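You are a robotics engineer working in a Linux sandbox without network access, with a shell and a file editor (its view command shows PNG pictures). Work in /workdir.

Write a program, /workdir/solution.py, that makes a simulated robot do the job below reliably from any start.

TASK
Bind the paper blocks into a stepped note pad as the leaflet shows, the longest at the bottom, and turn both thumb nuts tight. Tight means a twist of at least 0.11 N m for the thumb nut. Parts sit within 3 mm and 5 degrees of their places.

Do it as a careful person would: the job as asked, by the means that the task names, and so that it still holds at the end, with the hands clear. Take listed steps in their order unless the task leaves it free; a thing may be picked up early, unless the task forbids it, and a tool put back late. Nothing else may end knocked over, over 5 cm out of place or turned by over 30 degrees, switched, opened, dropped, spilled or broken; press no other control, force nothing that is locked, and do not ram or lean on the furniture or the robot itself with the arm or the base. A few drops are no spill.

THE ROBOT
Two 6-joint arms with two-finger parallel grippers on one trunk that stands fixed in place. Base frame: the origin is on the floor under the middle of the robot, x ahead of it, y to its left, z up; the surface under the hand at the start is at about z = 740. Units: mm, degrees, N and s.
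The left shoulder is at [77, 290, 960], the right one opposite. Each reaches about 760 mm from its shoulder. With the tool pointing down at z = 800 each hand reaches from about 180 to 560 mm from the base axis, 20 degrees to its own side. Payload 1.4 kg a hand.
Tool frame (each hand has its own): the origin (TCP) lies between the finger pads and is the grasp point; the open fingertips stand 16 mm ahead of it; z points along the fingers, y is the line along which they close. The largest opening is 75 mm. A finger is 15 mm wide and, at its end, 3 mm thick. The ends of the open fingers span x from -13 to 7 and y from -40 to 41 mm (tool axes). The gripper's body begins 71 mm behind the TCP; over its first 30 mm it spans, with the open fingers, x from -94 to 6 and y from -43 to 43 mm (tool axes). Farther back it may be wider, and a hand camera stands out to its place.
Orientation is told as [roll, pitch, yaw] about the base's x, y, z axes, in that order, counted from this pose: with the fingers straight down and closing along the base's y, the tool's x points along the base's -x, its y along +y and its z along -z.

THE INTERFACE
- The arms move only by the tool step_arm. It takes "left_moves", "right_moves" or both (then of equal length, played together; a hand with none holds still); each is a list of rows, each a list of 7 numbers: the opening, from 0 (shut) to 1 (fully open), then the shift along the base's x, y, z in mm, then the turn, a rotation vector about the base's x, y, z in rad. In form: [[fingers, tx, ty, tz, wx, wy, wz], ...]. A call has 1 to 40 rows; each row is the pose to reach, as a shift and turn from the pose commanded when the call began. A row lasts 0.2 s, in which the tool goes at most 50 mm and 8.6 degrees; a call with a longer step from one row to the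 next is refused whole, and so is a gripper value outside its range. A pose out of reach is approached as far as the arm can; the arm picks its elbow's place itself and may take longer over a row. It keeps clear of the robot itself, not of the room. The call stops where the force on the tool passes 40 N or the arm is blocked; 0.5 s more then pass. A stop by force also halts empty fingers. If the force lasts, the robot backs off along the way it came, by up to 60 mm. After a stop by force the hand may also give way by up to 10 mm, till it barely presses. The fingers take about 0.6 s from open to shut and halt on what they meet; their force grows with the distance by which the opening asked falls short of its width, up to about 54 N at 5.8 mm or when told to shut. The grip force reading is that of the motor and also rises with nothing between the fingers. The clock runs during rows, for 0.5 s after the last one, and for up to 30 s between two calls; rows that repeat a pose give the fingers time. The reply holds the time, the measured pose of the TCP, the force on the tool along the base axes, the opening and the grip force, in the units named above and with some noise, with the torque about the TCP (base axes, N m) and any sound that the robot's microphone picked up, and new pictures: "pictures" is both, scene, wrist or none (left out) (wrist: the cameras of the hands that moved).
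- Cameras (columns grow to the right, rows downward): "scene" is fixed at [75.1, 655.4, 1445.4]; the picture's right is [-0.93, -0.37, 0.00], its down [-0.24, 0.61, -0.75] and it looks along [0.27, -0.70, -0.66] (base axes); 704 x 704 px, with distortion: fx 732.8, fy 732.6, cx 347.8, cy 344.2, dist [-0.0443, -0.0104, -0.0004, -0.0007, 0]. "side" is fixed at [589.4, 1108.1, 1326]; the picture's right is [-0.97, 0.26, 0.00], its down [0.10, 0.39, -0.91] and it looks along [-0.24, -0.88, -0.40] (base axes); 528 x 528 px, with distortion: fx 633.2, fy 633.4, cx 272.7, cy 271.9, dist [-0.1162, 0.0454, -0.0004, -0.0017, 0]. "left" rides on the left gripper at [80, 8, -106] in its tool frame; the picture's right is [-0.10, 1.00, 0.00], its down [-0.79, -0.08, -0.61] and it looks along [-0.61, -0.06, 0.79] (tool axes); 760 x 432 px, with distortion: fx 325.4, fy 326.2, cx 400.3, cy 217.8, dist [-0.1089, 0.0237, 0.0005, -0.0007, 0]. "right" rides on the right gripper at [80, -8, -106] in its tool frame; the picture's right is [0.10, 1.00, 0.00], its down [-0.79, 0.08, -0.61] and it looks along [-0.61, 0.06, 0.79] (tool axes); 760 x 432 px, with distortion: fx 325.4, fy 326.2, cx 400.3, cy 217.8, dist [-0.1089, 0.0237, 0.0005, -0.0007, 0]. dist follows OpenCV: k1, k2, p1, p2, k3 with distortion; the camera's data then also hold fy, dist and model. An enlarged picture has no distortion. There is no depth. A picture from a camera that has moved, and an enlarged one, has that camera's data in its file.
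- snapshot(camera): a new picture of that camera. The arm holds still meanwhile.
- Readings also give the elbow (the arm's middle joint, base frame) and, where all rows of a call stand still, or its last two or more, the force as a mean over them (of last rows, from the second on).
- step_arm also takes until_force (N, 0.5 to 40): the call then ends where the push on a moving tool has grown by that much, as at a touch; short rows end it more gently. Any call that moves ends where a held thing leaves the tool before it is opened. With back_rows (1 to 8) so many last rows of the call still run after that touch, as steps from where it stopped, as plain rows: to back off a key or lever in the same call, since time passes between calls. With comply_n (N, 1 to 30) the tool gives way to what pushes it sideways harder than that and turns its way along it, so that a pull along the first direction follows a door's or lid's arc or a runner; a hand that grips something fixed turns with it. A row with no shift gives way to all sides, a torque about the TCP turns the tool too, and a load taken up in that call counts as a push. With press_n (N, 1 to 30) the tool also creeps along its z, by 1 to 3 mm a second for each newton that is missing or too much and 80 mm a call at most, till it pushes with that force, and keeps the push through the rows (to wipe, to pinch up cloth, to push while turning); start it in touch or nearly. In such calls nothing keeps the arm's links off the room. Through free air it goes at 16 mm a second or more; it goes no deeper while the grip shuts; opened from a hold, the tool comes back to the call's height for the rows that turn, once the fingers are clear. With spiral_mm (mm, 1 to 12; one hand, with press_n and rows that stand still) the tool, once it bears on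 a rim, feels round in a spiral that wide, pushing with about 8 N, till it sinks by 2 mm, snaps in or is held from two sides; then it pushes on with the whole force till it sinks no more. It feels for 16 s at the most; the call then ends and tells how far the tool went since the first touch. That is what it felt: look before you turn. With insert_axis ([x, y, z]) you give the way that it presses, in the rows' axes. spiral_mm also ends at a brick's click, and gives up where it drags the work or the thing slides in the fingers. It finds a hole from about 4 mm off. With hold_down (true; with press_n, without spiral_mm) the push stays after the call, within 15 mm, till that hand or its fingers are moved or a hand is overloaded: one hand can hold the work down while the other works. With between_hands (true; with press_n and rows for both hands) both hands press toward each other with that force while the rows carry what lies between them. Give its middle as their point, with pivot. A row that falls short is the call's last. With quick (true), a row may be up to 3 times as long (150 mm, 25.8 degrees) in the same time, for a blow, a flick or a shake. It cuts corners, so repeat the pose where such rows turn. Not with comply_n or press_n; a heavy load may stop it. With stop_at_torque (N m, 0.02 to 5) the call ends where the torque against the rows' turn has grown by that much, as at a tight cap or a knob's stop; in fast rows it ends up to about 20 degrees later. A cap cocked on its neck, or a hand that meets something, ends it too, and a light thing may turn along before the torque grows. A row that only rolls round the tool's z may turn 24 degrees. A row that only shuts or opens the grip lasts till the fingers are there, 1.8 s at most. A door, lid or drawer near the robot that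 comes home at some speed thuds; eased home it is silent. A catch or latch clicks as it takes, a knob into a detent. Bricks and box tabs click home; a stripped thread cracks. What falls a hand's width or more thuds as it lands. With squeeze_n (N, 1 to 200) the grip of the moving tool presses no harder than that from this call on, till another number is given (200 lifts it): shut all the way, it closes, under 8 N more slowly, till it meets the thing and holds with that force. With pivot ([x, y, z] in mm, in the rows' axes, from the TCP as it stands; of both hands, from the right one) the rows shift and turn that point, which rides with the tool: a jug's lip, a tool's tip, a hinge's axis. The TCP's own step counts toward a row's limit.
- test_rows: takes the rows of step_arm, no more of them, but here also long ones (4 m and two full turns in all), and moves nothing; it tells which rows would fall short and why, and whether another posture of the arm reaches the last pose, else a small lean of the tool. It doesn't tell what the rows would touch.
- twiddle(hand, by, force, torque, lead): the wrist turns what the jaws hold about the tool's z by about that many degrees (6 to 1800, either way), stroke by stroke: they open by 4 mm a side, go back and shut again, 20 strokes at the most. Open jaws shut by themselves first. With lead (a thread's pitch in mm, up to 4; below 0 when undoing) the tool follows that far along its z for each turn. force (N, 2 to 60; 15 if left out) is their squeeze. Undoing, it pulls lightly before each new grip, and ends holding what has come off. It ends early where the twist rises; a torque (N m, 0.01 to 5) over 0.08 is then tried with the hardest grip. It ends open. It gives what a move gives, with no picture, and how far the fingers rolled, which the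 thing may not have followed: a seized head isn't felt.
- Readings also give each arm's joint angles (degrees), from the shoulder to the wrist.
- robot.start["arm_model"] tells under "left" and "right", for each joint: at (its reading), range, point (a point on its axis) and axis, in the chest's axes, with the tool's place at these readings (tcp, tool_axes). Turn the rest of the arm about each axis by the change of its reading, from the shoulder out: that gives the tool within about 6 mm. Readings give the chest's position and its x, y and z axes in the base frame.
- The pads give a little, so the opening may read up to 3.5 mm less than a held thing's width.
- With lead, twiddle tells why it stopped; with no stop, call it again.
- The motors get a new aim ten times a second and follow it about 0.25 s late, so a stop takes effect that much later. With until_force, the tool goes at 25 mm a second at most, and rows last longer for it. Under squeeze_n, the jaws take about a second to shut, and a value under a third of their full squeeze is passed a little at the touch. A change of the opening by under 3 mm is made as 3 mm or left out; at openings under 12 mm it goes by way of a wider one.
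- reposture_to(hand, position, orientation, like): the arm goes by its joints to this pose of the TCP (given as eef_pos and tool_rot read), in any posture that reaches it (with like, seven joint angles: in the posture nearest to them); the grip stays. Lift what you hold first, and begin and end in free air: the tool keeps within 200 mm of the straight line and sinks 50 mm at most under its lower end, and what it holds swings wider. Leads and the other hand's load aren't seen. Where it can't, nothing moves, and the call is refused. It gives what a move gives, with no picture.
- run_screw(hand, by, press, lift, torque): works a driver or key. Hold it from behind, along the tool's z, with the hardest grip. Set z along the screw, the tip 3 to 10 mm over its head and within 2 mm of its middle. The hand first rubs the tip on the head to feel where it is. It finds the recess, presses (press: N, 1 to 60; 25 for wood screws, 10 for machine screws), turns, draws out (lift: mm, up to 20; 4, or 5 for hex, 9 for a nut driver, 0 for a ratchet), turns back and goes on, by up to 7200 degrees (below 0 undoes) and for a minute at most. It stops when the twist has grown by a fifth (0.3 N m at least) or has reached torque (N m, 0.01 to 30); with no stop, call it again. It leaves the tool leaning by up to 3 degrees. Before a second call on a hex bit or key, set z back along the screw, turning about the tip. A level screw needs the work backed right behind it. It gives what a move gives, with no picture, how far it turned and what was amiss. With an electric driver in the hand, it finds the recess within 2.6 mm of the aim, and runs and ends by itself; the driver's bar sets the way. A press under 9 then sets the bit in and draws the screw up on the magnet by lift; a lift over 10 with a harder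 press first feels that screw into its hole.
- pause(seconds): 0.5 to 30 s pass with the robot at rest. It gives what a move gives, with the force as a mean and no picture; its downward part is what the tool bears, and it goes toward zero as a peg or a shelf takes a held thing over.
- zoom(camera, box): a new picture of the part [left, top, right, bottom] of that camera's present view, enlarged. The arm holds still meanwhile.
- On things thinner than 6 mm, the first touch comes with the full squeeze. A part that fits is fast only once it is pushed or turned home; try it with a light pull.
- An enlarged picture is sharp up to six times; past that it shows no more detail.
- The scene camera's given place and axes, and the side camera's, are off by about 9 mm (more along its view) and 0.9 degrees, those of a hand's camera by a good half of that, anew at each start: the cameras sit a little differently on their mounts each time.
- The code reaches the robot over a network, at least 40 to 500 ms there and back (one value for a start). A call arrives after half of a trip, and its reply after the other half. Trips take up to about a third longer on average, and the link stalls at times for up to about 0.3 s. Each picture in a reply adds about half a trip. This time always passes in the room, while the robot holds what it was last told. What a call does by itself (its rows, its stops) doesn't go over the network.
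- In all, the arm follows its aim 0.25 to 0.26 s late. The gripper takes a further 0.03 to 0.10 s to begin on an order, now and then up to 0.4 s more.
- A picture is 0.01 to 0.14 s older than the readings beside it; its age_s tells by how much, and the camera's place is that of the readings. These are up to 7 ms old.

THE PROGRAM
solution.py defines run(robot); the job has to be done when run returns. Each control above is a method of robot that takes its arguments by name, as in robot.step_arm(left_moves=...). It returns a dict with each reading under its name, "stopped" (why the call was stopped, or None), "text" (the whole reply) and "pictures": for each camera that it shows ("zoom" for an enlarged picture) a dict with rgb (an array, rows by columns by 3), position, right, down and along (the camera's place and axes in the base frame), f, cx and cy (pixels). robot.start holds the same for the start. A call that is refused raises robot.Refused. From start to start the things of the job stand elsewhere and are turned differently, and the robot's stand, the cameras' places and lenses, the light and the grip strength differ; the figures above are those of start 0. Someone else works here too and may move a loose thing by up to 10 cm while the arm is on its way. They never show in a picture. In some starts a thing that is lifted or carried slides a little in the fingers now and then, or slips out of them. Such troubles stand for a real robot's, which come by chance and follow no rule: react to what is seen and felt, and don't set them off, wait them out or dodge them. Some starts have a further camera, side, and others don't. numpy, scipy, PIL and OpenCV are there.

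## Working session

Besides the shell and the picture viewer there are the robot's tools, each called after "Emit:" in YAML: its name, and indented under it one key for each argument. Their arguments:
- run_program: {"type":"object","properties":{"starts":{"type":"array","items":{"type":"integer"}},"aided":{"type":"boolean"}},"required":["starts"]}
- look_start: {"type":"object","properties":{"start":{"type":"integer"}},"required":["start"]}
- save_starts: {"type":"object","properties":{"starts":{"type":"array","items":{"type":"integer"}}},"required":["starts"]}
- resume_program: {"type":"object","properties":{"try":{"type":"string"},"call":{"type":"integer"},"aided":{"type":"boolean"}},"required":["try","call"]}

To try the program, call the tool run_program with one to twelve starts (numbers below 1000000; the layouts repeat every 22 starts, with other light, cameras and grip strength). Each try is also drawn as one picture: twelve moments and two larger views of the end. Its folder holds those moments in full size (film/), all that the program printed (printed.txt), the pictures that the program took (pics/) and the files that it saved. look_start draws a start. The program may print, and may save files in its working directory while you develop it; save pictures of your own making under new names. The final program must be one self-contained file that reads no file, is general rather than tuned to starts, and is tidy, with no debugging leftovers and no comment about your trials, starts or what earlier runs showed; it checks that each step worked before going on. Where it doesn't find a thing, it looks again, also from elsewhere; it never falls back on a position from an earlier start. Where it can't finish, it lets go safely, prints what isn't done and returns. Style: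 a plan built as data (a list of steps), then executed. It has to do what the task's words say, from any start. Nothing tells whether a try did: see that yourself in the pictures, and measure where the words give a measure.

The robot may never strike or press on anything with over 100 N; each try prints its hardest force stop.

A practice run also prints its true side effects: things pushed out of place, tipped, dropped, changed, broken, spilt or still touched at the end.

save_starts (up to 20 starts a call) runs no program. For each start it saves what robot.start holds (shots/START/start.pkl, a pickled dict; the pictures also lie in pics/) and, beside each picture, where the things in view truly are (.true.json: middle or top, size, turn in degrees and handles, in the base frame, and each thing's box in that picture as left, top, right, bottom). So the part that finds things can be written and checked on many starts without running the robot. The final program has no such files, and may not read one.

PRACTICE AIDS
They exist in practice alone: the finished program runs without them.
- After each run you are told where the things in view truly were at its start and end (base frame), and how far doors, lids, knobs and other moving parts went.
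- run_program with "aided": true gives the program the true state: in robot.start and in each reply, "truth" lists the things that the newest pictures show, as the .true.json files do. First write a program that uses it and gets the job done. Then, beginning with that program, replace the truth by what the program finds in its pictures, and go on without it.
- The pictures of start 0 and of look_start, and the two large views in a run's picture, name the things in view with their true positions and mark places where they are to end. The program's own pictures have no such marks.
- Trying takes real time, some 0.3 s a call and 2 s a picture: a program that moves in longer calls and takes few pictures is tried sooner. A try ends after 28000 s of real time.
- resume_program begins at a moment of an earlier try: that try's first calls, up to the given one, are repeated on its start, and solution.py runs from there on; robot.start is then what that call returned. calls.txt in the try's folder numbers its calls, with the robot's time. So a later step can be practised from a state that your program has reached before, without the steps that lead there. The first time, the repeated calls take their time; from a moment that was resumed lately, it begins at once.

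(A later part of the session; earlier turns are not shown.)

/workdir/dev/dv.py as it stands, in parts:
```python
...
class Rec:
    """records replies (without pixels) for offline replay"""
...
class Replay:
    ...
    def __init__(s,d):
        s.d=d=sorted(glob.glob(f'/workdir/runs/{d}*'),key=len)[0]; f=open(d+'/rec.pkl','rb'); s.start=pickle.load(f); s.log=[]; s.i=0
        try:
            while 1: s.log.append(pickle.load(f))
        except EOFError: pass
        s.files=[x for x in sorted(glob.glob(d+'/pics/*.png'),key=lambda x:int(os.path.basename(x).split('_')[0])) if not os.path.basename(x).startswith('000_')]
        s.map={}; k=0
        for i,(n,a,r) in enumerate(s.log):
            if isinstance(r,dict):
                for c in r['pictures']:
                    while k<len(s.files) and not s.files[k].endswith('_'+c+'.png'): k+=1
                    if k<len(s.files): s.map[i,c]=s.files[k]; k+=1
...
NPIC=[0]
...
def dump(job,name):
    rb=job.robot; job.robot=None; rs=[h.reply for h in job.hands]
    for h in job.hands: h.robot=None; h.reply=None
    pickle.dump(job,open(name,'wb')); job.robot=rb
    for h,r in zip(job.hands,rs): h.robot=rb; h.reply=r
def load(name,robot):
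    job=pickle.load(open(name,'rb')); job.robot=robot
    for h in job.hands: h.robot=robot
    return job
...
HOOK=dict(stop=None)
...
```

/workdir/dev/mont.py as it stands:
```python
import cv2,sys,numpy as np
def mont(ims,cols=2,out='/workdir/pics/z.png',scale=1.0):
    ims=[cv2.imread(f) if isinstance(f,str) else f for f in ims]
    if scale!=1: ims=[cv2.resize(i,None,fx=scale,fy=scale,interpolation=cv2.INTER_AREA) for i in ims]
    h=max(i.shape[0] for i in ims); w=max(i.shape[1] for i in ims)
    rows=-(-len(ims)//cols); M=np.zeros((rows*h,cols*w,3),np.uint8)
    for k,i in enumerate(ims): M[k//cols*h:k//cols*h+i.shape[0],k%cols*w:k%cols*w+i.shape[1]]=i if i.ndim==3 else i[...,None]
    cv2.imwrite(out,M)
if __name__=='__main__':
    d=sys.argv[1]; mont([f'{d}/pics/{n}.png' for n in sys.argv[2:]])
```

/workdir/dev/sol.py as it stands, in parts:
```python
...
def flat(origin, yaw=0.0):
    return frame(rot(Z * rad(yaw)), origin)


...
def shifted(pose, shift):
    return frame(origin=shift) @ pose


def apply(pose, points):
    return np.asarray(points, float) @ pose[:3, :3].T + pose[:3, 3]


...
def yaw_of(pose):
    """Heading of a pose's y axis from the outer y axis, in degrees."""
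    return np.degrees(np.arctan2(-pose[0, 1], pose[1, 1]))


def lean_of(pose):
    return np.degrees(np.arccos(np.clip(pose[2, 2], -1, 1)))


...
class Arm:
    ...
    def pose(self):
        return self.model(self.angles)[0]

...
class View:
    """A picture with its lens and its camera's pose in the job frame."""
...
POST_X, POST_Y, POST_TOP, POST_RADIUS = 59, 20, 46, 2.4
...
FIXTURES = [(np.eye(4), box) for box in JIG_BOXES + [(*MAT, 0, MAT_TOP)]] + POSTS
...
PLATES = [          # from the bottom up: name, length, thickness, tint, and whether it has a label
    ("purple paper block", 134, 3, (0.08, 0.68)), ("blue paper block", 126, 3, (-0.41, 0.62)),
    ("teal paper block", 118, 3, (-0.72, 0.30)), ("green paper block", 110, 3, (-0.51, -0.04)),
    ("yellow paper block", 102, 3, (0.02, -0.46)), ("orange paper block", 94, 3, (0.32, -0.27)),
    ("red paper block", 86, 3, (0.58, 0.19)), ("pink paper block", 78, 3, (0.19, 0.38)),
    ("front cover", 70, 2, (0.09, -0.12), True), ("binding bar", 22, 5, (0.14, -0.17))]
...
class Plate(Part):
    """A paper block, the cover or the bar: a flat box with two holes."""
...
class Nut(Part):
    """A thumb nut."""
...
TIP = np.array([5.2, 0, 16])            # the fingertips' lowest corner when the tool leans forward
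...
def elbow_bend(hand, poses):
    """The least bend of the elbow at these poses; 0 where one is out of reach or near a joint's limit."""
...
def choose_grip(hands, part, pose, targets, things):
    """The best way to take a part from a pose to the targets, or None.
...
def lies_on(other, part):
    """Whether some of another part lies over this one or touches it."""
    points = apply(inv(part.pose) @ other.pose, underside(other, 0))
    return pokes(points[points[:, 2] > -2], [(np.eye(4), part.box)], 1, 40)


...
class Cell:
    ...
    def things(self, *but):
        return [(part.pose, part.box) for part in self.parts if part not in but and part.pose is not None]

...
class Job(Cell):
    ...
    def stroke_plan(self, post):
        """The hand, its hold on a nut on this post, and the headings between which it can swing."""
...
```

```bash
cd /workdir/dev; cat > p1.py <<'E'
from dv import *
QUIET[0]=False
for d in sorted(glob.glob('/workdir/runs/%s_*'%sys.argv[1]),key=lambda d:int(d.split('start')[-1])):
    st=int(d.split('start')[-1]); f=d+'/job02.pkl'
    if not os.path.exists(f): continue
    job=pickle.load(open(f,'rb')); print('start',st,'layout',st%22)
    level=8
    for part in job.plates:
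        t=time.time()
        seat = flat(np.array([POST_X, 0, level]) - part.holes)
        tg=[seat, shifted(seat, Z * (POST_TOP + 12 - level))]
        over=[o.name for o in job.parts if o is not part and not o.mounted and lies_on(o,part) and o.pose[2,3]>part.pose[2,3]-8]
        way=choose_grip(job.hands,part,part.pose,tg,FIXTURES+job.things(part))
        if way is None: print('  ',part.name[:6],'NONE',over,part.pose[:3,3],'%.1f'%(time.time()-t))
        else: print('  ',part.name[:6],way[0].name,'tilt %.0f'%(180-lean_of(way[1])),apply(way[1],TIP),way[2],round(yaw_of(way[3])),over,'bend %.0f %.0f'%(elbow_bend(way[0],[part.pose@way[1]]),elbow_bend(way[0],[t@way[3]@way[1] for t in tg])),'%.1f'%(time.time()-t))
        part.pose,part.mounted=seat,True; level+=part.thickness
    job.level=level
    for nut,side in zip(job.nuts,(1,-1)):
        t=time.time(); post=np.array([POST_X,side*POST_Y,level]); hand,grip,ends=job.stroke_plan(post)
        first, last = np.mean(ends) + 12, np.mean(ends) - 25
        way=choose_grip([hand],nut,nut.pose,[flat(post, first), flat(post, last), flat(post + Z * 20, first)],FIXTURES+job.things(nut))
        print('   nut',hand.name,'%.0f'%(180-lean_of(grip)),np.round(ends),nut.pose[:3,3],way and (round(180-lean_of(way[1])),round(yaw_of(way[3]))),'%.1f'%(time.time()-t))
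E
python3 p1.py 033
```

```text
start 25 layout 3
   purple right tilt 12 [-4.   0.  -4.5] 56 0 [] bend 60 96 0.1
   blue p right tilt 12 [-4.   0.  -4.5] 56 0 [] bend 119 95 0.0
   teal p right tilt 12 [-4.   0.  -4.5] 56 0 [] bend 109 94 0.0
   green  right tilt 36 [-4.   0.  -4.5] 56 0 [] bend 49 116 2.2
   yellow right tilt 12 [-4.   0.  -4.5] 56 0 [] bend 116 92 0.0
   orange right tilt 12 [-4.   0.  -4.5] 56 0 [] bend 90 91 0.1
   red pa right tilt 12 [-4.   0.  -4.5] 56 0 [] bend 151 90 0.0
   pink p NONE [] [ 54.45 266.76  13.95] 11.7
   front  right tilt 12 [-8.   0.  -4.5] 56 0 [] bend 55 89 0.1
   bindin right tilt 12 [-2.5  0.   0.7] 56 0 [] bend 129 80 0.0
   nut right 24 [ 93. -17.] [-177.77  -60.05    0.85] (12, 0) 0.9
   nut right 24 [ 89. -21.] [-133.87   29.31    0.85] (12, 0) 1.0
start 28 layout 6
   purple left tilt 21 [-28.    0.   -4.5] 56 0 [] bend 76 64 1.2
   blue p right tilt 36 [-28.    0.   -4.5] 56 0 [] bend 91 52 3.3
   teal p left tilt 36 [-28.    0.   -4.5] 56 0 [] bend 44 87 3.0
   green  left tilt 27 [-4.   0.  -4.5] 56 0 [] bend 80 60 1.3
   yellow right tilt 36 [-16.    0.   -4.5] 56 0 [] bend 93 39 5.1
   orange left tilt 27 [-12.    0.   -4.5] 56 0 [] bend 122 60 0.7
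   red pa left tilt 33 [-4.   0.  -4.5] 56 0 [] bend 50 68 1.3
   pink p left tilt 30 [-4.   0.  -4.5] 56 0 [] bend 82 59 1.2
   front  left tilt 30 [-8.   0.  -4.5] 56 0 [] bend 128 59 0.7
   bindin left tilt 36 [ 2.5 -0.   2. ] 56 180 [] bend 70 58 1.9
   nut left 39 [ 22. -72.] [-166.7   -32.52    0.85] (36, 0) 3.1
   nut left 45 [ 19. -75.] [-153.72   31.15    0.85] (36, 0) 3.2
start 31 layout 9
   purple left tilt 12 [-28.    0.   -4.5] 56 0 [] bend 75 63 0.2
   blue p right tilt 36 [12.   0.  -4.5] 56 0 [] bend 99 61 1.1
   teal p right tilt 33 [-4.   0.  -4.5] 56 0 [] bend 85 60 2.3
   green  left tilt 18 [-4.   0.  -4.5] 56 0 [] bend 78 59 0.4
   yellow right tilt 36 [ 4.   0.  -4.5] 56 0 [] bend 107 60 1.3
   orange left tilt 18 [-12.    0.   -4.5] 56 0 [] bend 121 59 0.3
   red pa left tilt 27 [-4.   0.  -4.5] 56 0 [] bend 52 73 1.0
   pink p left tilt 21 [-8.   0.  -4.5] 56 0 [] bend 81 60 0.6
   front  left tilt 21 [-12.    0.   -4.5] 56 0 [] bend 128 60 0.3
   bindin NONE [] [   7.63 -226.65   11.45] 1.7
   nut left 30 [ 31. -79.] [-164.59  -12.43    0.85] (27, 0) 1.7
   nut left 36 [ 27. -83.] [-108.31   23.57    0.85] (30, 0) 2.6
start 32 layout 10
   purple left tilt 27 [-28.    0.   -4.5] 56 0 [] bend 77 60 1.6
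   blue p right tilt 30 [-20.    0.   -4.5] 56 0 [] bend 93 61 1.2
   teal p right tilt 33 [-8.   0.  -4.5] 56 0 [] bend 79 60 1.5
   green  left tilt 33 [-12.    0.   -4.5] 56 0 [] bend 88 60 1.8
   yellow right tilt 33 [-16.    0.   -4.5] 56 0 [] bend 97 60 1.8
   orange left tilt 36 [-4.   0.  -4.5] 56 0 [] bend 122 59 1.7
   red pa right tilt 36 [-8.   0.  -4.5] 56 0 [] bend 133 59 1.8
   pink p left tilt 36 [-12.    0.   -4.5] 56 0 [] bend 91 59 2.1
   front  left tilt 36 [-16.    0.   -4.5] 56 0 [] bend 131 59 1.2
   bindin NONE [] [ -41.33 -381.46   -0.02] 2.3
   nut left 42 [ 12. -68.] [-158.24  -44.75    0.85] (36, 0) 3.9
   nut right 42 [ 66. -14.] [-184.39 -101.62    0.85] (36, 0) 4.3
start 33 layout 11
   purple left tilt 27 [-24.    0.   -4.5] 56 0 [] bend 84 60 1.9
   blue p right tilt 18 [-4.   0.  -4.5] 56 0 [] bend 84 62 0.4
   teal p right tilt 18 [-4.   0.  -4.5] 56 0 [] bend 74 60 0.3
   green  left tilt 33 [-4.   0.  -4.5] 56 0 [] bend 96 59 1.9
   yellow right tilt 24 [-20.    0.   -4.5] 56 0 ['binding bar'] bend 98 75 0.1
   orange right tilt 21 [-4.   0.  -4.5] 56 0 [] bend 76 61 0.5
   red pa right tilt 21 [-4.   0.  -4.5] 56 0 [] bend 130 59 0.4
   pink p left tilt 36 [-8.   0.  -4.5] 56 0 [] bend 104 60 2.0
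   front  right tilt 30 [-4.   0.  -4.5] 56 0 [] bend 51 74 1.0
   bindin right tilt 30 [ 2.5 -0.   0.7] 56 180 [] bend 91 63 0.3
   nut right 36 [ 84. -26.] [-139.5     6.7    13.88] (30, 0) 2.6
   nut right 27 [ 80. -30.] [-24.69  53.71   0.85] (27, -60) 1.6
start 38 layout 16
   purple left tilt 15 [-28.    0.   -4.5] 56 0 [] bend 79 60 0.5
   blue p right tilt 24 [-8.   0.  -4.5] 56 0 [] bend 91 60 0.9
   teal p right tilt 24 [-12.    0.   -4.5] 56 0 [] bend 80 60 1.0
   green  left tilt 18 [-28.    0.   -4.5] 56 0 [] bend 94 61 0.7
   yellow right tilt 27 [ 0.   0.  -4.5] 56 0 ['binding bar'] bend 95 58 0.5
   orange left tilt 24 [-4.   0.  -4.5] 56 0 [] bend 123 60 0.5
   red pa right tilt 27 [-12.    0.   -4.5] 56 0 [] bend 136 60 0.7
   pink p left tilt 24 [-12.    0.   -4.5] 56 0 [] bend 93 60 0.8
   front  left tilt 27 [-4.   0.  -4.5] 56 0 [] bend 133 61 0.6
   bindin right tilt 36 [-2.5  0.  -2. ] 56 0 [] bend 115 60 1.0
   nut left 33 [ 26. -84.] [-136.8   -35.49    0.85] (27, 0) 2.3
   nut right 39 [ 85. -25.] [-163.36   42.63    0.85] (33, 0) 2.2
```

```bash
cd /workdir; cat > solution.py <<'E'
import sys; sys.path.insert(0,'/workdir/dev')
from dv import *
def run(robot):
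    HOOK['stop']=None
    try: sol.run(Rec(robot))
    except Stop: pass
E
```

```text
(no output)
```

Emit:
run_program:
  starts: [1]

```text
start 1: the program ran to its end; ended at 1162 s after 805 calls; force stops 0; side effects: none; picture: runs/034_start1/film.png
truly, at the start (base frame, mm): purple paper block middle [522.0, 113.0, 755.0], turned -89.0 degrees; blue paper block middle [526.0, -175.0, 755.0], turned -91.0 degrees; teal paper block middle [530.0, -95.0, 755.0], turned -89.0 degrees; green paper block middle [534.0, 196.0, 755.0], turned -91.0 degrees; yellow paper block middle [538.0, -259.0, 755.0], turned -89.0 degrees; orange paper block middle [385.0, 115.0, 755.0], turned -91.0 degrees; red paper block middle [389.0, -176.0, 755.0], turned -89.0 degrees; pink paper block middle [551.0, 287.0, 755.0], turned -91.0 degrees; front cover middle [397.0, 196.0, 755.0], turned -89.0 degrees; binding bar middle [361.0, -16.0, 742.0], turned -143.0 degrees; thumb nut middle [315.0, 48.0, 747.0], turned -88.0 degrees; thumb nut middle [301.0, -56.0, 747.0], turned -61.0 degrees; green tape roll middle [455.0, 400.0, 747.0], turned -90.0 degrees; back board middle [493.0, 10.0, 763.0], turned -90.0 degrees; blue tape roll middle [390.0, 475.0, 747.0], turned -90.0 degrees; red tape roll middle [552.0, 400.0, 747.0], turned -90.0 degrees
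truly, at the end (base frame, mm): purple paper block middle [495.0, 10.0, 749.0], turned -90.0 degrees; blue paper block middle [499.0, 10.0, 752.0], turned -90.0 degrees; teal paper block middle [503.0, 9.0, 755.0], turned -90.0 degrees; green paper block middle [508.0, 9.0, 758.0], turned -90.0 degrees; yellow paper block middle [512.0, 10.0, 761.0], turned -89.0 degrees; orange paper block middle [516.0, 9.0, 764.0], turned -88.0 degrees; red paper block middle [519.0, 11.0, 767.0], turned -90.0 degrees; pink paper block middle [523.0, 11.0, 770.0], turned -91.0 degrees; front cover middle [528.0, 10.0, 773.0], turned -90.0 degrees; binding bar middle [552.0, 11.0, 776.0], turned -91.0 degrees; thumb nut middle [315.0, 48.0, 747.0], turned -88.0 degrees; thumb nut middle [301.0, -56.0, 747.0], turned -61.0 degrees; blue tape roll middle [390.0, 475.0, 747.0], turned -90.0 degrees; green tape roll middle [455.0, 400.0, 747.0], turned -90.0 degrees; wooden core middle [479.0, 472.0, 761.0], turned -90.0 degrees; yellow tape roll middle [395.0, 565.0, 747.0], turned -90.0 degrees
could not put the purple paper block on the posts: the purple paper block does not lie flat on the stack
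could not put the pink paper block on the posts: the pink paper block does not lie flat on the stack
could not put the pink paper block on the posts: the pink paper block does not lie flat on the stack
could not start the left thumb nut: the thumb nut cannot be picked up
could not start the left thumb nut: the thumb nut cannot be picked up
could not start the left thumb nut: the thumb nut cannot be picked up
could not start the left thumb nut: the thumb nut cannot be picked up
not done: start the left thumb nut; tighten the left thumb nut; start the right thumb nut; tighten the right thumb nut; take the hands clear
```

```bash
cd /workdir/runs/034_start1; grep -v "sides" log.txt | cut -c1-190 | awk '/== 2 /{f=1} f' | head -170
```

```text
== 2 put the purple paper block on the posts  call 93 t 120  
identify #23 purple True share 0.60 col 0.90 marks 0.32 [ 31.  102.4  14.3] 0.26 1.01
  down #24 purple 0.79 [ 4.6 -2.5  2.1] 0.91
  down #25 purple 0.77 [-0.6  0.  -0.3] 0.89
grip  purple left 55.40 18.00 [-28.    0.   -4.5]
inspect #26 purple 0.69 0.82 slip [ 1.3  0.   1.3  0.1 -0.4 -0.3] at [58.4 -1.  59.2  0.3 -0.2 -0.3]
inspect #27 purple 0.68 0.80 slip [-0.   0.   0.1 -0.   0.  -0. ] at [58.3 -0.5 53.1  0.1 -0.  -0. ]
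inspect #28 purple 0.67 0.81 slip [-0.   0.   0.1  0.  -0.   0. ] at [59.7 -0.4 45.3  0.7  0.7  0. ]
inspect #29 purple 0.68 0.82 slip [-0.   0.   0.  -0.1  0.   0. ] at [59.8  0.5 53.1 -0.7 -0.9 -0.1]
inspect #30 purple 0.67 0.81 slip [-0.   0.   0.1  0.  -0.   0. ] at [59.8  0.4 41.9  0.2  0.4 -0.1]
seated #31 purple 0.69 0.89 [-2.5  0.5  3.9 -0.2  1.1 -0.1]
!!   could not put the purple paper block on the posts: the purple paper block does not lie flat on the stack
seated #32 purple 0.81 0.81 [-0.1  1.4  0.5 -0.1 -0.7 -0.2]
== 3 put the blue paper block on the posts  call 132 t 162  
identify #33 blue p True share 0.80 col 0.84 marks 0.50 [  33.1 -185.    13.9] -1.06 0.13
  down #34 blue p 0.84 [-0.6  0.6  2.3] 0.85
  down #35 blue p 0.83 [-0.4 -0.   0.6] 0.83
grip  blue p right 55.20 24.00 [-4.   0.  -4.5]
inspect #36 blue p 0.59 0.82 slip [-0.2 -0.3  1.1 -0.1 -0.4  0.4] at [57.2  2.  60.7 -0.2 -0.5  0.6]
inspect #37 blue p 0.55 0.81 slip [ 0.2 -0.1  0.1  0.   0.2  0.1] at [59.9 -0.8 55.3  0.6 -0.8  0.2]
inspect #38 blue p 0.60 0.82 slip [ 0.  -0.   0.1  0.1  0.1  0.1] at [58.5 -0.1 43.1 -0.3  0.4  0.5]
seated #39 blue p 0.79 0.84 [-0.3 -0.3 -0.3 -0.2 -0.   0.1]
== 4 put the teal paper block on the posts  call 160 t 191  
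identify #40 teal p True share 0.76 col 0.86 marks 0.56 [  36.7 -104.7   14. ] 0.97 0.32
  down #41 teal p 0.83 [0.7 0.3 1.2] 0.84
grip  teal p right 55.20 24.00 [-12.    0.   -4.5]
inspect #42 teal p 0.60 0.81 slip [-0.6 -0.3  2.  -0.2  0.2  0.2] at [55.9  1.6 60.3 -0.4  0.3  0.8]
inspect #43 teal p 0.60 0.81 slip [ 0.1 -0.1  0.1  0.1  0.1  0.1] at [60.4 -1.2 54.4  0.9 -1.  -0.3]
inspect #44 teal p 0.60 0.82 slip [-0.   0.   0.1 -0.   0.   0.1] at [58.7  0.2 41.2 -0.2  0.1 -0.1]
seated #45 teal p 0.80 0.81 [-0.5 -0.5 -0.2 -0.1 -0.4  0. ]
== 5 put the green paper block on the posts  call 185 t 217  
identify #46 green  True share 0.75 col 0.62 marks 0.31 [ 42.6 186.7  14.3] -0.52 0.45
  down #47 green  0.81 [-1.  -0.3  0.4] 0.65
grip  green  left 55.20 24.00 [-12.    0.   -4.5]
inspect #48 green  0.65 0.82 slip [-0.7  0.1  0.6  0.2 -0.   0.1] at [54.6  0.  58.1  0.4  0.4 -0.2]
inspect #49 green  0.64 0.82 slip [ 0.1  0.   0.1 -0.1  0.1  0. ] at [60.3  0.2 54.9 -0.4 -0.9  0. ]
inspect #50 green  0.65 0.82 slip [-0.1  0.1  0.1 -0.   0.1 -0.1] at [60.8  1.1 45.2  0.5 -0.3  0.2]
inspect #51 green  0.63 0.82 slip [ 0.  -0.   0.  -0.1  0.  -0. ] at [59.6  0.5 55.1 -0.3 -1.1 -0.2]
inspect #52 green  0.66 0.80 slip [ 0.   0.   0.1 -0.1  0.1 -0. ] at [59.5  0.4 43.7  0.5  0.  -0.2]
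seated #53 green  0.80 0.60 [ 1.3 -0.4  0.7  0.  -0.4  0.1]
== 6 put the yellow paper block on the posts  call 219 t 257  
identify #54 yellow True share 0.75 col 0.82 marks 0.59 [  44.8 -268.6   14. ] 0.90 0.25
  down #55 yellow 0.84 [-0.2  0.1  0.7] 0.87
grip  yellow right 55.20 27.00 [-8.   0.  -4.5]
inspect #56 yellow 0.60 0.82 slip [-0.3 -0.3  0.3  0.1 -0.1  0.4] at [57.6  0.2 60.2 -0.2 -0.1  0.6]
inspect #57 yellow 0.63 0.82 slip [ 0.2  0.  -0.1  0.   0.   0. ] at [59.8 -0.8 53.2  0.1 -0.5 -0.3]
inspect #58 yellow 0.64 0.82 slip [-0.1 -0.   0.1  0.   0.   0. ] at [58.7 -0.1 41.8 -0.8  0.5 -0.1]
seated #59 yellow 0.76 0.80 [-0.4  0.2 -0.5 -0.1 -0.3 -0. ]
== 7 put the orange paper block on the posts  call 245 t 285  
identify #60 orange True share 0.78 col 0.68 marks 0.58 [-109.4  105.2   14.1] -1.12 0.68
  down #61 orange 0.76 [ 1.7 -0.3  0.8] 0.75
grip  orange left 55.20 27.00 [-4.   0.  -4.5]
inspect #62 orange 0.64 0.81 slip [3.1 0.1 1.2 0.3 0.8 0. ] at [62.3  3.3 59.5  0.6  0.9  0.3]
inspect #63 orange 0.66 0.82 slip [-0.1  0.   0.1 -0.   0.1 -0. ] at [58.5  0.  53.7 -0.5 -0.9 -0.1]
inspect #64 orange 0.66 0.82 slip [ 0.   0.   0.   0.1  0.  -0. ] at [59.4 -0.7 41.3  0.4  0.3 -0.1]
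seated #65 orange 0.76 0.65 [-0.1 -0.9  0.9  0.8 -0.5 -0.1]
== 8 put the red paper block on the posts  call 271 t 312  
identify #66 red pa True share 0.76 col 0.80 marks 0.53 [-104.5 -185.9   13.9] 0.48 0.07
  down #67 red pa 0.84 [ 0.9 -0.2  0.8] 0.72
grip  red pa right 55.20 27.00 [-16.    0.   -4.5]
inspect #68 red pa 0.62 0.80 slip [ 0.1 -0.2  0.3 -0.1 -0.2  0.3] at [60.7  0.9 60.9 -0.1 -0.2  0.2]
inspect #69 red pa 0.63 0.81 slip [-0.  -0.   0.1 -0.   0.1  0. ] at [58.2 -0.3 53.9  0.3 -0.7 -0.1]
inspect #70 red pa 0.64 0.80 slip [ 0.  0.  0. -0.  0.  0.] at [58.4 -0.4 41.4 -0.7  0.6  0. ]
seated #71 red pa 0.74 0.79 [ 0.2 -0.2 -0.6 -0.1 -0.4  0.3]
== 9 put the pink paper block on the posts  call 297 t 341  
identify #72 pink p True share 0.78 col 0.40 marks 0.40 [ 60.1 277.2  14.2] -0.65 0.17
  down #73 pink p 0.82 [-1.  -0.2 -0.1] 0.46
grip  pink p left 55.20 27.00 [-12.    0.   -4.5]
inspect #74 pink p 0.65 0.82 slip [-1.1  0.1  1.5 -0.   0.1 -0.2] at [58.5 -1.5 62.5 -0.2 -0.1 -0.2]
inspect #75 pink p 0.65 0.82 slip [ 0.1  0.   0.  -0.   0.1 -0. ] at [59.5  0.3 55.6 -0.4 -0.7 -0.1]
inspect #76 pink p 0.65 0.82 slip [ 0.   0.1  0.  -0.   0.1 -0. ] at [60.8  0.6 44.8  0.3  0.4 -0.2]
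inspect #77 pink p 0.65 0.81 slip [-0.   0.   0.  -0.1  0.  -0. ] at [59.4  2.2 54.3 -0.5 -0.9  0. ]
inspect #78 pink p 0.65 0.83 slip [-0.1  0.   0.1  0.   0.1 -0. ] at [60.6 -0.1 45.   0.2  0.1  0. ]
inspect #79 pink p 0.64 0.81 slip [ 0.   0.  -0.  -0.1  0.  -0. ] at [59.8  0.4 55.5 -0.9 -1.1 -0.1]
inspect #80 pink p 0.66 0.82 slip [ 0.1  0.   0.   0.   0.  -0. ] at [59.5 -0.3 40.8  0.2  0.5 -0.3]
seated #81 pink p 0.80 0.39 [ 0.5  0.8  0.7  0.1 -0.3 -0.1]
!!   could not put the pink paper block on the posts: the pink paper block does not lie flat on the stack
seated #82 pink p 0.77 0.40 [-0.   0.6  1.4  0.2 -1.1  0.2]
identify #83 pink p True share 0.80 col 0.92 marks 0.47 [31.7  0.4 29. ] -0.18 0.07
identify #84 pink p True share 0.70 col 0.40 marks 0.32 [32.6  0.4 29.4] 0.15 0.80
  down #85 pink p 0.77 [ 0.2  0.4 -0.2] 0.42
grip  pink p left 55.70 27.00 [-12.    0.    0.6]
inspect #86 pink p 0.67 0.81 slip [-0.6  0.   1.6  0.   0.9 -0.2] at [58.2  1.1 59.4  0.2  1.2 -0.1]
inspect #87 pink p 0.65 0.81 slip [ 0.1  0.   0.1 -0.   0.1 -0. ] at [57.7  1.7 52.2 -0.5 -0.3 -0.1]
inspect #88 pink p 0.66 0.80 slip [-0.1  0.   0.   0.  -0.  -0. ] at [58.8  0.7 41.1  0.6  0.6 -0.1]
seated #89 pink p 0.80 0.39 [ 0.3  0.8  0.7  0.1 -0.4 -0. ]
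!!   could not put the pink paper block on the posts: the pink paper block does not lie flat on the stack
seated #90 pink p 0.80 0.42 [-0.8 -0.3  0.1 -0.  -0.  -0.2]
== 10 put the front cover on the posts  call 375 t 441  
identify #91 front  True share 0.74 col 0.57 marks 0.37 [-94.8 185.7  14.2] 1.00 0.31
  down #92 front  0.84 [-0.3  1.2  0.8] 0.68
grip  front  left 55.20 30.00 [-4.   0.  -4.5]
inspect #93 front  0.66 0.75 slip [-0.2  0.1  0.4  0.2  0.2  0.3] at [55.8  0.8 58.4  0.3  0.2  0.4]
inspect #94 front  0.67 0.77 slip [-0.   0.   0.1  0.   0.1 -0. ] at [59.4 -0.5 55.9 -0.6 -0.9 -0.3]
inspect #95 front  0.63 0.77 slip [ 0.  0.  0. -0.  0. -0.] at [59.8  0.1 41.9  0.1  0.2 -0.2]
seated #96 front  0.77 0.62 [ 0.9 -1.1  0.6  0.1 -0.5  0.2]
== 11 put the binding bar on the posts  call 400 t 467  
identify #97 bindin True share 0.58 col 0.76 marks 0.07 [-133.6  -23.1    0.8] 127.03 0.09
  down #98 bindin 0.76 [ 1.9 -2.2  0.8] 0.83
grip  bindin right 55.00 36.00 [ 2.5 -0.   0.7]
inspect #99 bindin 0.56 0.80 slip [-4.3  0.2 -1.   0.1 -0.1  0.2] at [  62.6    0.7   57.5    0.1   -0.3 -179.8]
inspect #100 bindin 0.59 0.79 slip [-0.1  0.   0.1 -0.1 -0.1  0.1] at [  58.8    0.4   54.4    0.8    0.7 -179.7]
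inspect #101 bindin 0.60 0.76 slip [-0.2 -0.  -0.  -0.1  0.   0.3] at [  59.9    0.6   42.3   -1.1   -0.6 -179.4]
seated #102 bindin 0.71 0.74 [-0.5  0.7 -0.5  0.4  1.2 -0.7]
== 12 start the left thumb nut  call 426 t 497  
identify #103 thumb  False share 0.40 col 0.89 marks 0.10 [-177.7   37.6   -0. ] 0.00 0.07
identify #104 thumb  False share 0.58 col 0.93 marks -0.10 [-191.7  -65.2    0. ] 0.01 0.04
identify #105 thumb  False share 0.58 col 0.64 marks 0.02 [-177.2   38.    -0. ] 0.00 0.03
identify #106 thumb  False share 0.63 col 0.97 marks -0.18 [-177.5   38.8    0.9] -0.05 0.02
identify #107 thumb  False share 0.64 col 0.89 marks -0.03 [-193.5  -52.6   15. ] -0.04 0.12
identify #108 thumb  True share 0.57 col 0.97 marks 0.13 [-178.3   38.9    0.8] 0.04 0.01
identify #109 thumb  False share 0.39 col 0.90 marks 0.12 [-176.9   38.9   -0. ] 0.03 0.06
identify #110 thumb  False share 0.57 col 0.97 marks -0.06 [-191.7  -64.7    0. ] -0.05 0.04
identify #111 thumb  False share 0.60 col 0.58 marks -0.03 [-177.2   38.4    0. ] 0.02 0.01
identify #112 thumb  False share 0.61 col 0.95 marks -0.17 [-178.1   39.1    0.9] -0.18 0.03
identify #113 thumb  True share 0.55 col 0.97 marks 0.16 [-177.5   38.3    0.8] 0.02 0.02
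identify #114 thumb  False share 0.36 col 0.93 marks 0.05 [-178.2   37.4    0.9] 0.02 0.05
identify #115 thumb  False share 0.55 col 0.93 marks -0.17 [-191.9  -65.2    0. ] 0.05 0.04
identify #116 thumb  False share 0.61 col 0.69 marks -0.05 [-177.1   38.     0. ] 0.00 0.01
identify #117 thumb  False share 0.60 col 0.96 marks -0.20 [-177.2   38.7    0.9] -0.14 0.02
identify #118 thumb  False share 0.63 col 0.90 marks -0.20 [-191.3  -65.8    0. ] -0.05 0.08
identify #119 thumb  True share 0.57 col 0.97 marks 0.06 [-177.8   38.5    0.8] 0.01 0.02
identify #120 thumb  False share 0.38 col 0.88 marks 0.13 [-178.5   37.9    0. ] 0.01 0.01
identify #121 thumb  False share 0.55 col 0.93 marks -0.10 [-191.6  -65.2    0. ] -0.01 0.04
identify #122 thumb  False share 0.61 col 0.75 marks -0.05 [-177.1   38.     0. ] 0.02 0.02
identify #123 thumb  False share 0.62 col 0.96 marks -0.19 [-176.9   38.5    0.9] -0.09 0.02
identify #124 thumb  False share 0.63 col 0.91 marks -0.21 [-191.2  -66.     0. ] -0.02 0.06
identify #125 thumb  True share 0.58 col 0.97 marks 0.13 [-177.6   38.2    0.8] 0.05 0.02
identify #126 thumb  False share 0.38 col 0.91 marks 0.12 [-176.7   38.6    0. ] 0.06 0.05
identify #127 thumb  False share 0.59 col 0.91 marks -0.11 [-196.   -59.3   15. ] 0.03 0.03
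identify #128 thumb  False share 0.59 col 0.60 marks -0.02 [-177.4   38.5   -0. ] -0.01 0.02
identify #129 thumb  False share 0.56 col 0.97 marks -0.17 [-177.    38.8    0.9] -0.07 0.03
identify #130 thumb  True share 0.59 col 0.97 marks 0.09 [-177.5   38.1    0.9] 0.01 0.02
identify #131 thumb  False share 0.40 col 0.90 marks 0.11 [-178.    38.6    0. ] 0.01 0.07
identify #132 thumb  False share 0.65 col 0.93 marks -0.08 [-196.   -59.1   15. ] 0.03 0.01
identify #133 thumb  False share 0.57 col 0.67 marks -0.01 [-177.2   38.6   -0. ] 0.02 0.04
identify #134 thumb  False share 0.61 col 0.97 marks -0.16 [-177.1   38.4    0.9] -0.06 0.04
identify #135 thumb  True share 0.56 col 0.96 marks 0.16 [-177.7   38.3    0.9] 0.05 0.02
identify #136 thumb  False share 0.35 col 0.89 marks 0.10 [-177.6   39.1   -0. ] 0.07 0.11
identify #137 thumb  False share 0.62 col 0.94 marks -0.14 [-191.8  -64.7    0. ] -0.02 0.01
identify #138 thumb  False share 0.60 col 0.71 marks 0.02 [-177.5   39.     0. ] 0.22 0.01
identify #139 thumb  False share 0.59 col 0.95 marks -0.29 [-177.2   38.5    0.8] -0.04 0.03
identify #140 thumb  True share 0.52 col 0.94 marks 0.13 [-177.4   37.9    0.8] 0.03 0.04
!!   could not start the left thumb nut: the thumb nut cannot be picked up
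identify #141 thumb  False share 0.40 col 0.90 marks 0.10 [-177.7   37.7   -0. ] 0.01 0.14
identify #142 thumb  False share 0.58 col 0.90 marks -0.11 [-197.9  -59.3   15. ] 0.03 0.03
identify #143 thumb  False share 0.57 col 0.66 marks -0.04 [-179.4   38.1    0. ] 0.08 0.02
identify #144 thumb  False share 0.57 col 0.96 marks -0.19 [-177.3   38.8    0.9] 0.04 0.01
identify #145 thumb  True share 0.58 col 0.97 marks 0.12 [-177.5   38.1    0.8] 0.04 0.02
identify #146 thumb  False share 0.39 col 0.90 marks 0.12 [-177.4   38.4    0. ] 0.04 0.06
identify #147 thumb  False share 0.59 col 0.92 marks -0.13 [-196.   -59.4   15. ] 0.02 0.03
identify #148 thumb  False share 0.58 col 0.66 marks 0.01 [-177.2   38.4    0. ] -0.02 0.01
identify #149 thumb  False share 0.63 col 0.97 marks -0.23 [-177.2   38.5    0.9] -0.09 0.02
identify #150 thumb  True share 0.58 col 0.97 marks 0.14 [-177.6   38.     0.9] 0.04 0.02
identify #151 thumb  False share 0.44 col 0.90 marks 0.07 [-177.4   36.6    0. ] 0.05 0.09
identify #152 thumb  False share 0.61 col 0.94 marks -0.12 [-190.9  -64.2    0. ] -0.01 0.04
identify #153 thumb  False share 0.61 col 0.54 marks 0.01 [-176.5   39.3   -0. ] 0.04 0.01
identify #154 thumb  False share 0.60 col 0.97 marks -0.22 [-177.2   38.5    0.9] -0.10 0.02
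identify #155 thumb  True share 0.57 col 0.96 marks 0.17 [-177.4   38.3    0.9] 0.03 0.02
identify #156 thumb  False share 0.47 col 0.93 marks 0.08 [-175.9   38.8    0. ] 0.06 0.03
identify #157 thumb  False share 0.66 col 0.91 marks -0.10 [-196.   -59.6   15. ] 0.02 0.01
identify #158 thumb  False share 0.61 col 0.62 marks 0.02 [-177.2   38.4    0. ] 0.01 0.02
identify #159 thumb  False share 0.61 col 0.97 marks -0.27 [-176.9   38.7    0.8] -0.22 0.01
identify #160 thumb  False share 0.64 col 0.90 marks -0.19 [-190.7  -65.9    0. ] -0.08 0.07
identify #161 thumb  True share 0.58 col 0.96 marks 0.17 [-177.9   38.7    0.8] 0.04 0.02
identify #162 thumb  False share 0.37 col 0.84 marks 0.03 [-179.2   37.9    0. ] -0.12 0.02
identify #163 thumb  False share 0.62 col 0.93 marks -0.12 [-196.4  -59.2   15. ] 0.03 0.01
identify #164 thumb  False share 0.60 col 0.64 marks -0.00 [-177.8   38.7    0. ] -0.05 0.01
identify #165 thumb  False share 0.60 col 0.96 marks -0.25 [-177.4   38.5    0.9] -0.15 0.01
identify #166 thumb  False share 0.65 col 0.92 marks -0.22 [-191.4  -65.9    0. ] -0.01 0.03
```

```bash
cd /workdir/runs/034_start1; python3 - <<'E'
import sys; sys.path.insert(0,'/workdir/dev')
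from mont import mont
mont(['dbg/%03d.jpg'%k for k in (103,104,106,107)],cols=1,scale=0.9)
E
grep -B1 "thumb" log.txt | head -20
```

```text
   sides   [46 30]
identify #8 thumb  True share 0.61 col 0.89 marks 0.30 [-178.4   38.9    0.8] 0.02 0.05
--
   sides   [ 4 14]
identify #17 thumb  False share 0.57 col 0.97 marks 0.04 [-177.6   39.6    0.9] 0.03 0.04
   sides   [-28  44]
identify #18 thumb  False share 0.67 col 0.93 marks -0.28 [-191.6  -65.6    0. ] -0.01 0.03
   sides   [ 3 44]
identify #19 thumb  False share 0.55 col 0.87 marks 0.03 [-192.   -66.1    0. ] -0.01 0.03
   sides   [ 0 62]
identify #20 thumb  False share 0.27 col 0.39 marks 0.00 [-174.7   19.7    0.8] -0.00 0.08
   sides   [16 29]
identify #21 thumb  False share 0.30 col 0.77 marks 0.16 [  -2.1 -289.6    4. ] -0.01 0.01
   sides   [54  5]
identify #22 thumb  True share 0.63 col 0.89 marks 0.05 [-192.5  -64.6    0. ] -0.01 0.11
--
seated #102 bindin 0.71 0.74 [-0.5  0.7 -0.5  0.4  1.2 -0.7]
== 12 start the left thumb nut  call 426 t 497  
   sides   [10 13]
identify #103 thumb  False share 0.40 col 0.89 marks 0.10 [-177.7   37.6   -0. ] 0.00 0.07
```

View /workdir/pics/z.png

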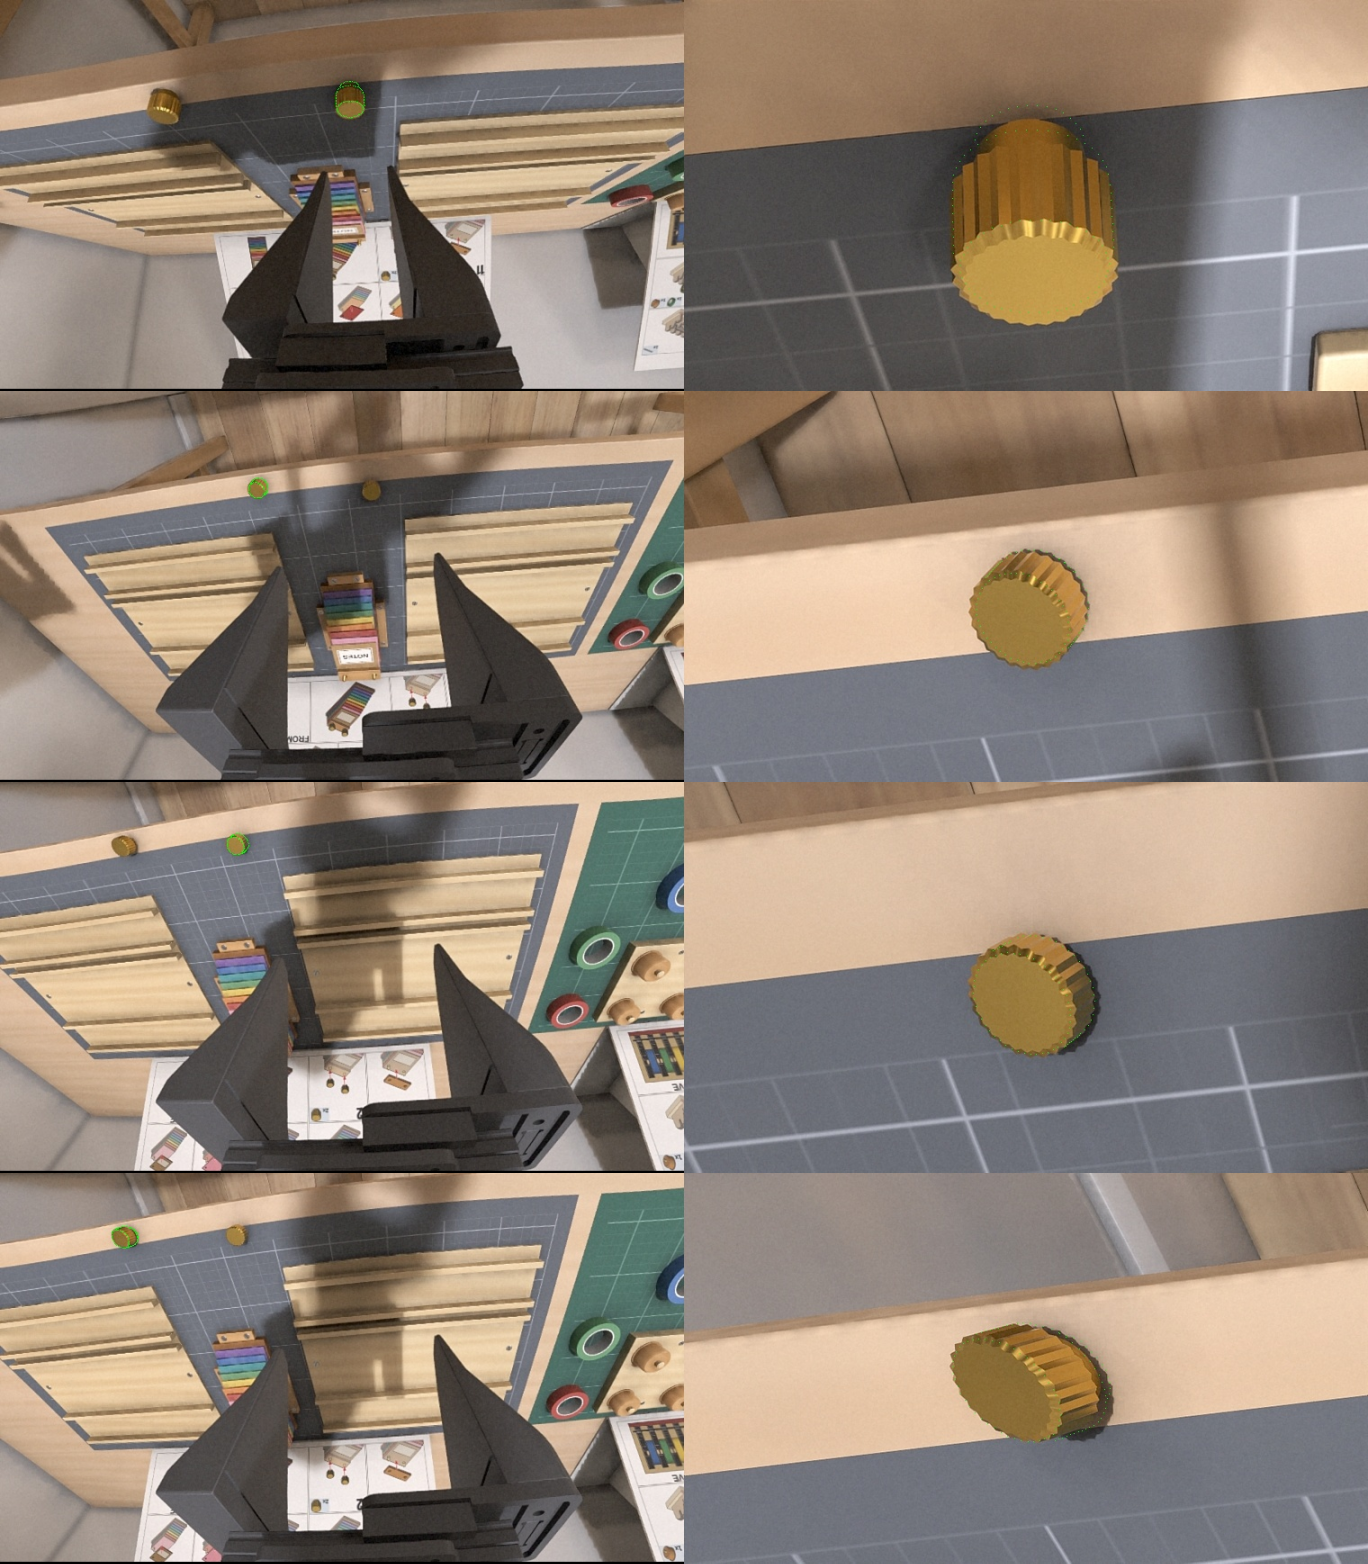

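```bash
cd /workdir/dev; cat >> dv.py <<'E'

def pack(v): return dict(png=cv2.imencode('.jpg',v.rgb,[1,97])[1],pose=v.pose.copy(),f=v.focal[0],fy=v.focal[1],cx=v.centre[0],cy=v.centre[1],dist=v.dist,free=np.packbits(v.free),cast=v.cast)
def unpack(d):
    v=View(dict(d,rgb=cv2.imdecode(d['png'],1)),d['pose'],d['cast']); v.free=np.unpackbits(d['free'])[:v.free.size].reshape(v.free.shape); return v
_LOG=LOG
def LOG(tag,part=None,views=None,pose=None,*a):
    _LOG(tag,part,views,pose,*a)
    if views is not None and KEEP[0]:
        with open(KEEP[0],'ab') as f: pickle.dump((NPIC[0],tag.strip(),part and part.name,[pack(v) for v in views],pose,a),f)
KEEP=['views.pkl']; sol.LOG=LOG
def records(run):
    out=[]
    for d in sorted(glob.glob(f'/workdir/runs/{run}*')):
        if not os.path.exists(d+'/views.pkl'): continue
        f=open(d+'/views.pkl','rb')
        try:
            while 1: out.append((os.path.basename(d),)+pickle.load(f))
        except EOFError: pass
    return out
def part_named(n): return Nut() if n=='thumb nut' else Plate(*[r for r in PLATES if r[0]==n][0])
E
cat > r1.py <<'E'
from dv import *
os.makedirs('/tmp/rp',exist_ok=True); os.chdir('/tmp/rp'); os.system('rm -rf /tmp/rp/*')
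rb=Replay('034'); KEEP[0]='/workdir/runs/034_start1/views.pkl'
class R2(Replay): pass
try:
    rb.log=rb.log[:520]; sol.run(rb)
except End as e: print('end',e)
E
time python3 r1.py; tail -3 /tmp/rp/log.txt; ls -la /workdir/runs/034_start1/views.pkl; du -sh /workdir/runs; df -h /workdir | tail -1
```

```text
1.4G	/workdir/runs
/dev/vda        252G  3.4G   78G   5% /Traceback (most recent call last):
  File "/workdir/dev/r1.py", line 6, in <module>
    rb.log=rb.log[:520]; sol.run(rb)
                         ~~~~~~~^^^^
  File "/workdir/dev/sol.py", line 1492, in run
    STEP_HOOK(job, index, name)
    ~~~~~~~~~^^^^^^^^^^^^^^^^^^
  File "/workdir/dev/dv.py", line 120, in STEP_HOOK
    LOG('== %d %s  call %d t %.0f'%(index,name,getattr(job.robot,'n',0),time.time()-T0)); dump(job,'job%02d.pkl'%index)
        ~~~~~~~~~~~~~~~~~~~~~~~~~~^~~~~~~~~~~~~~~~~~~~~~~~~~~~~~~~~~~~~~~~~~~~~~~~~~~~~
TypeError: %d format: a real number is required, not function

real	0m0.609s
user	0m0.695s
sys	0m0.090s
tail: cannot open '/tmp/rp/log.txt' for reading: No such file or directory
ls: cannot access '/workdir/runs/034_start1/views.pkl': No such file or directory
```

```bash
cd /workdir/dev; sed -i "s/s.log=\[\]; s.i=0/s.log=[]; s.i=0; s.n=0/" dv.py; time python3 r1.py; tail -3 /tmp/rp/log.txt; ls -la /workdir/runs/034_start1/views.pkl; grep "==" /tmp/rp/log.txt
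```

```text
could not put the purple paper block on the posts: the purple paper block does not lie flat on the stack
could not put the pink paper block on the posts: the pink paper block does not lie flat on the stack
could not put the pink paper block on the posts: the pink paper block does not lie flat on the stack
end 520: zoom
identify #138 thumb  False share 0.60 col 0.71 marks 0.02 [-177.5   39.     0. ] 0.22 0.01
   sides   [-29  49]
identify #139 thumb  False share 0.59 col 0.95 marks -0.29 [-177.2   38.5    0.8] -0.04 0.03
-rw-r--r-- 1 agent agent 43253675 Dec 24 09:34 /workdir/runs/034_start1/views.pkl
== 0 find the jig  call 0 t 0  
== 1 find the parts  call 0 t 7  
== 2 put the purple paper block on the posts  call 0 t 29  
== 3 put the blue paper block on the posts  call 0 t 33  
== 4 put the teal paper block on the posts  call 0 t 36  
== 5 put the green paper block on the posts  call 0 t 38  
== 6 put the yellow paper block on the posts  call 0 t 42  
== 7 put the orange paper block on the posts  call 0 t 45  
== 8 put the red paper block on the posts  call 0 t 47  
== 9 put the pink paper block on the posts  call 0 t 50  
== 10 put the front cover on the posts  call 0 t 60  
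== 11 put the binding bar on the posts  call 0 t 62  
== 12 start the left thumb nut  call 0 t 65  
real	1m32.571s
user	1m30.960s
sys	0m2.071s
```

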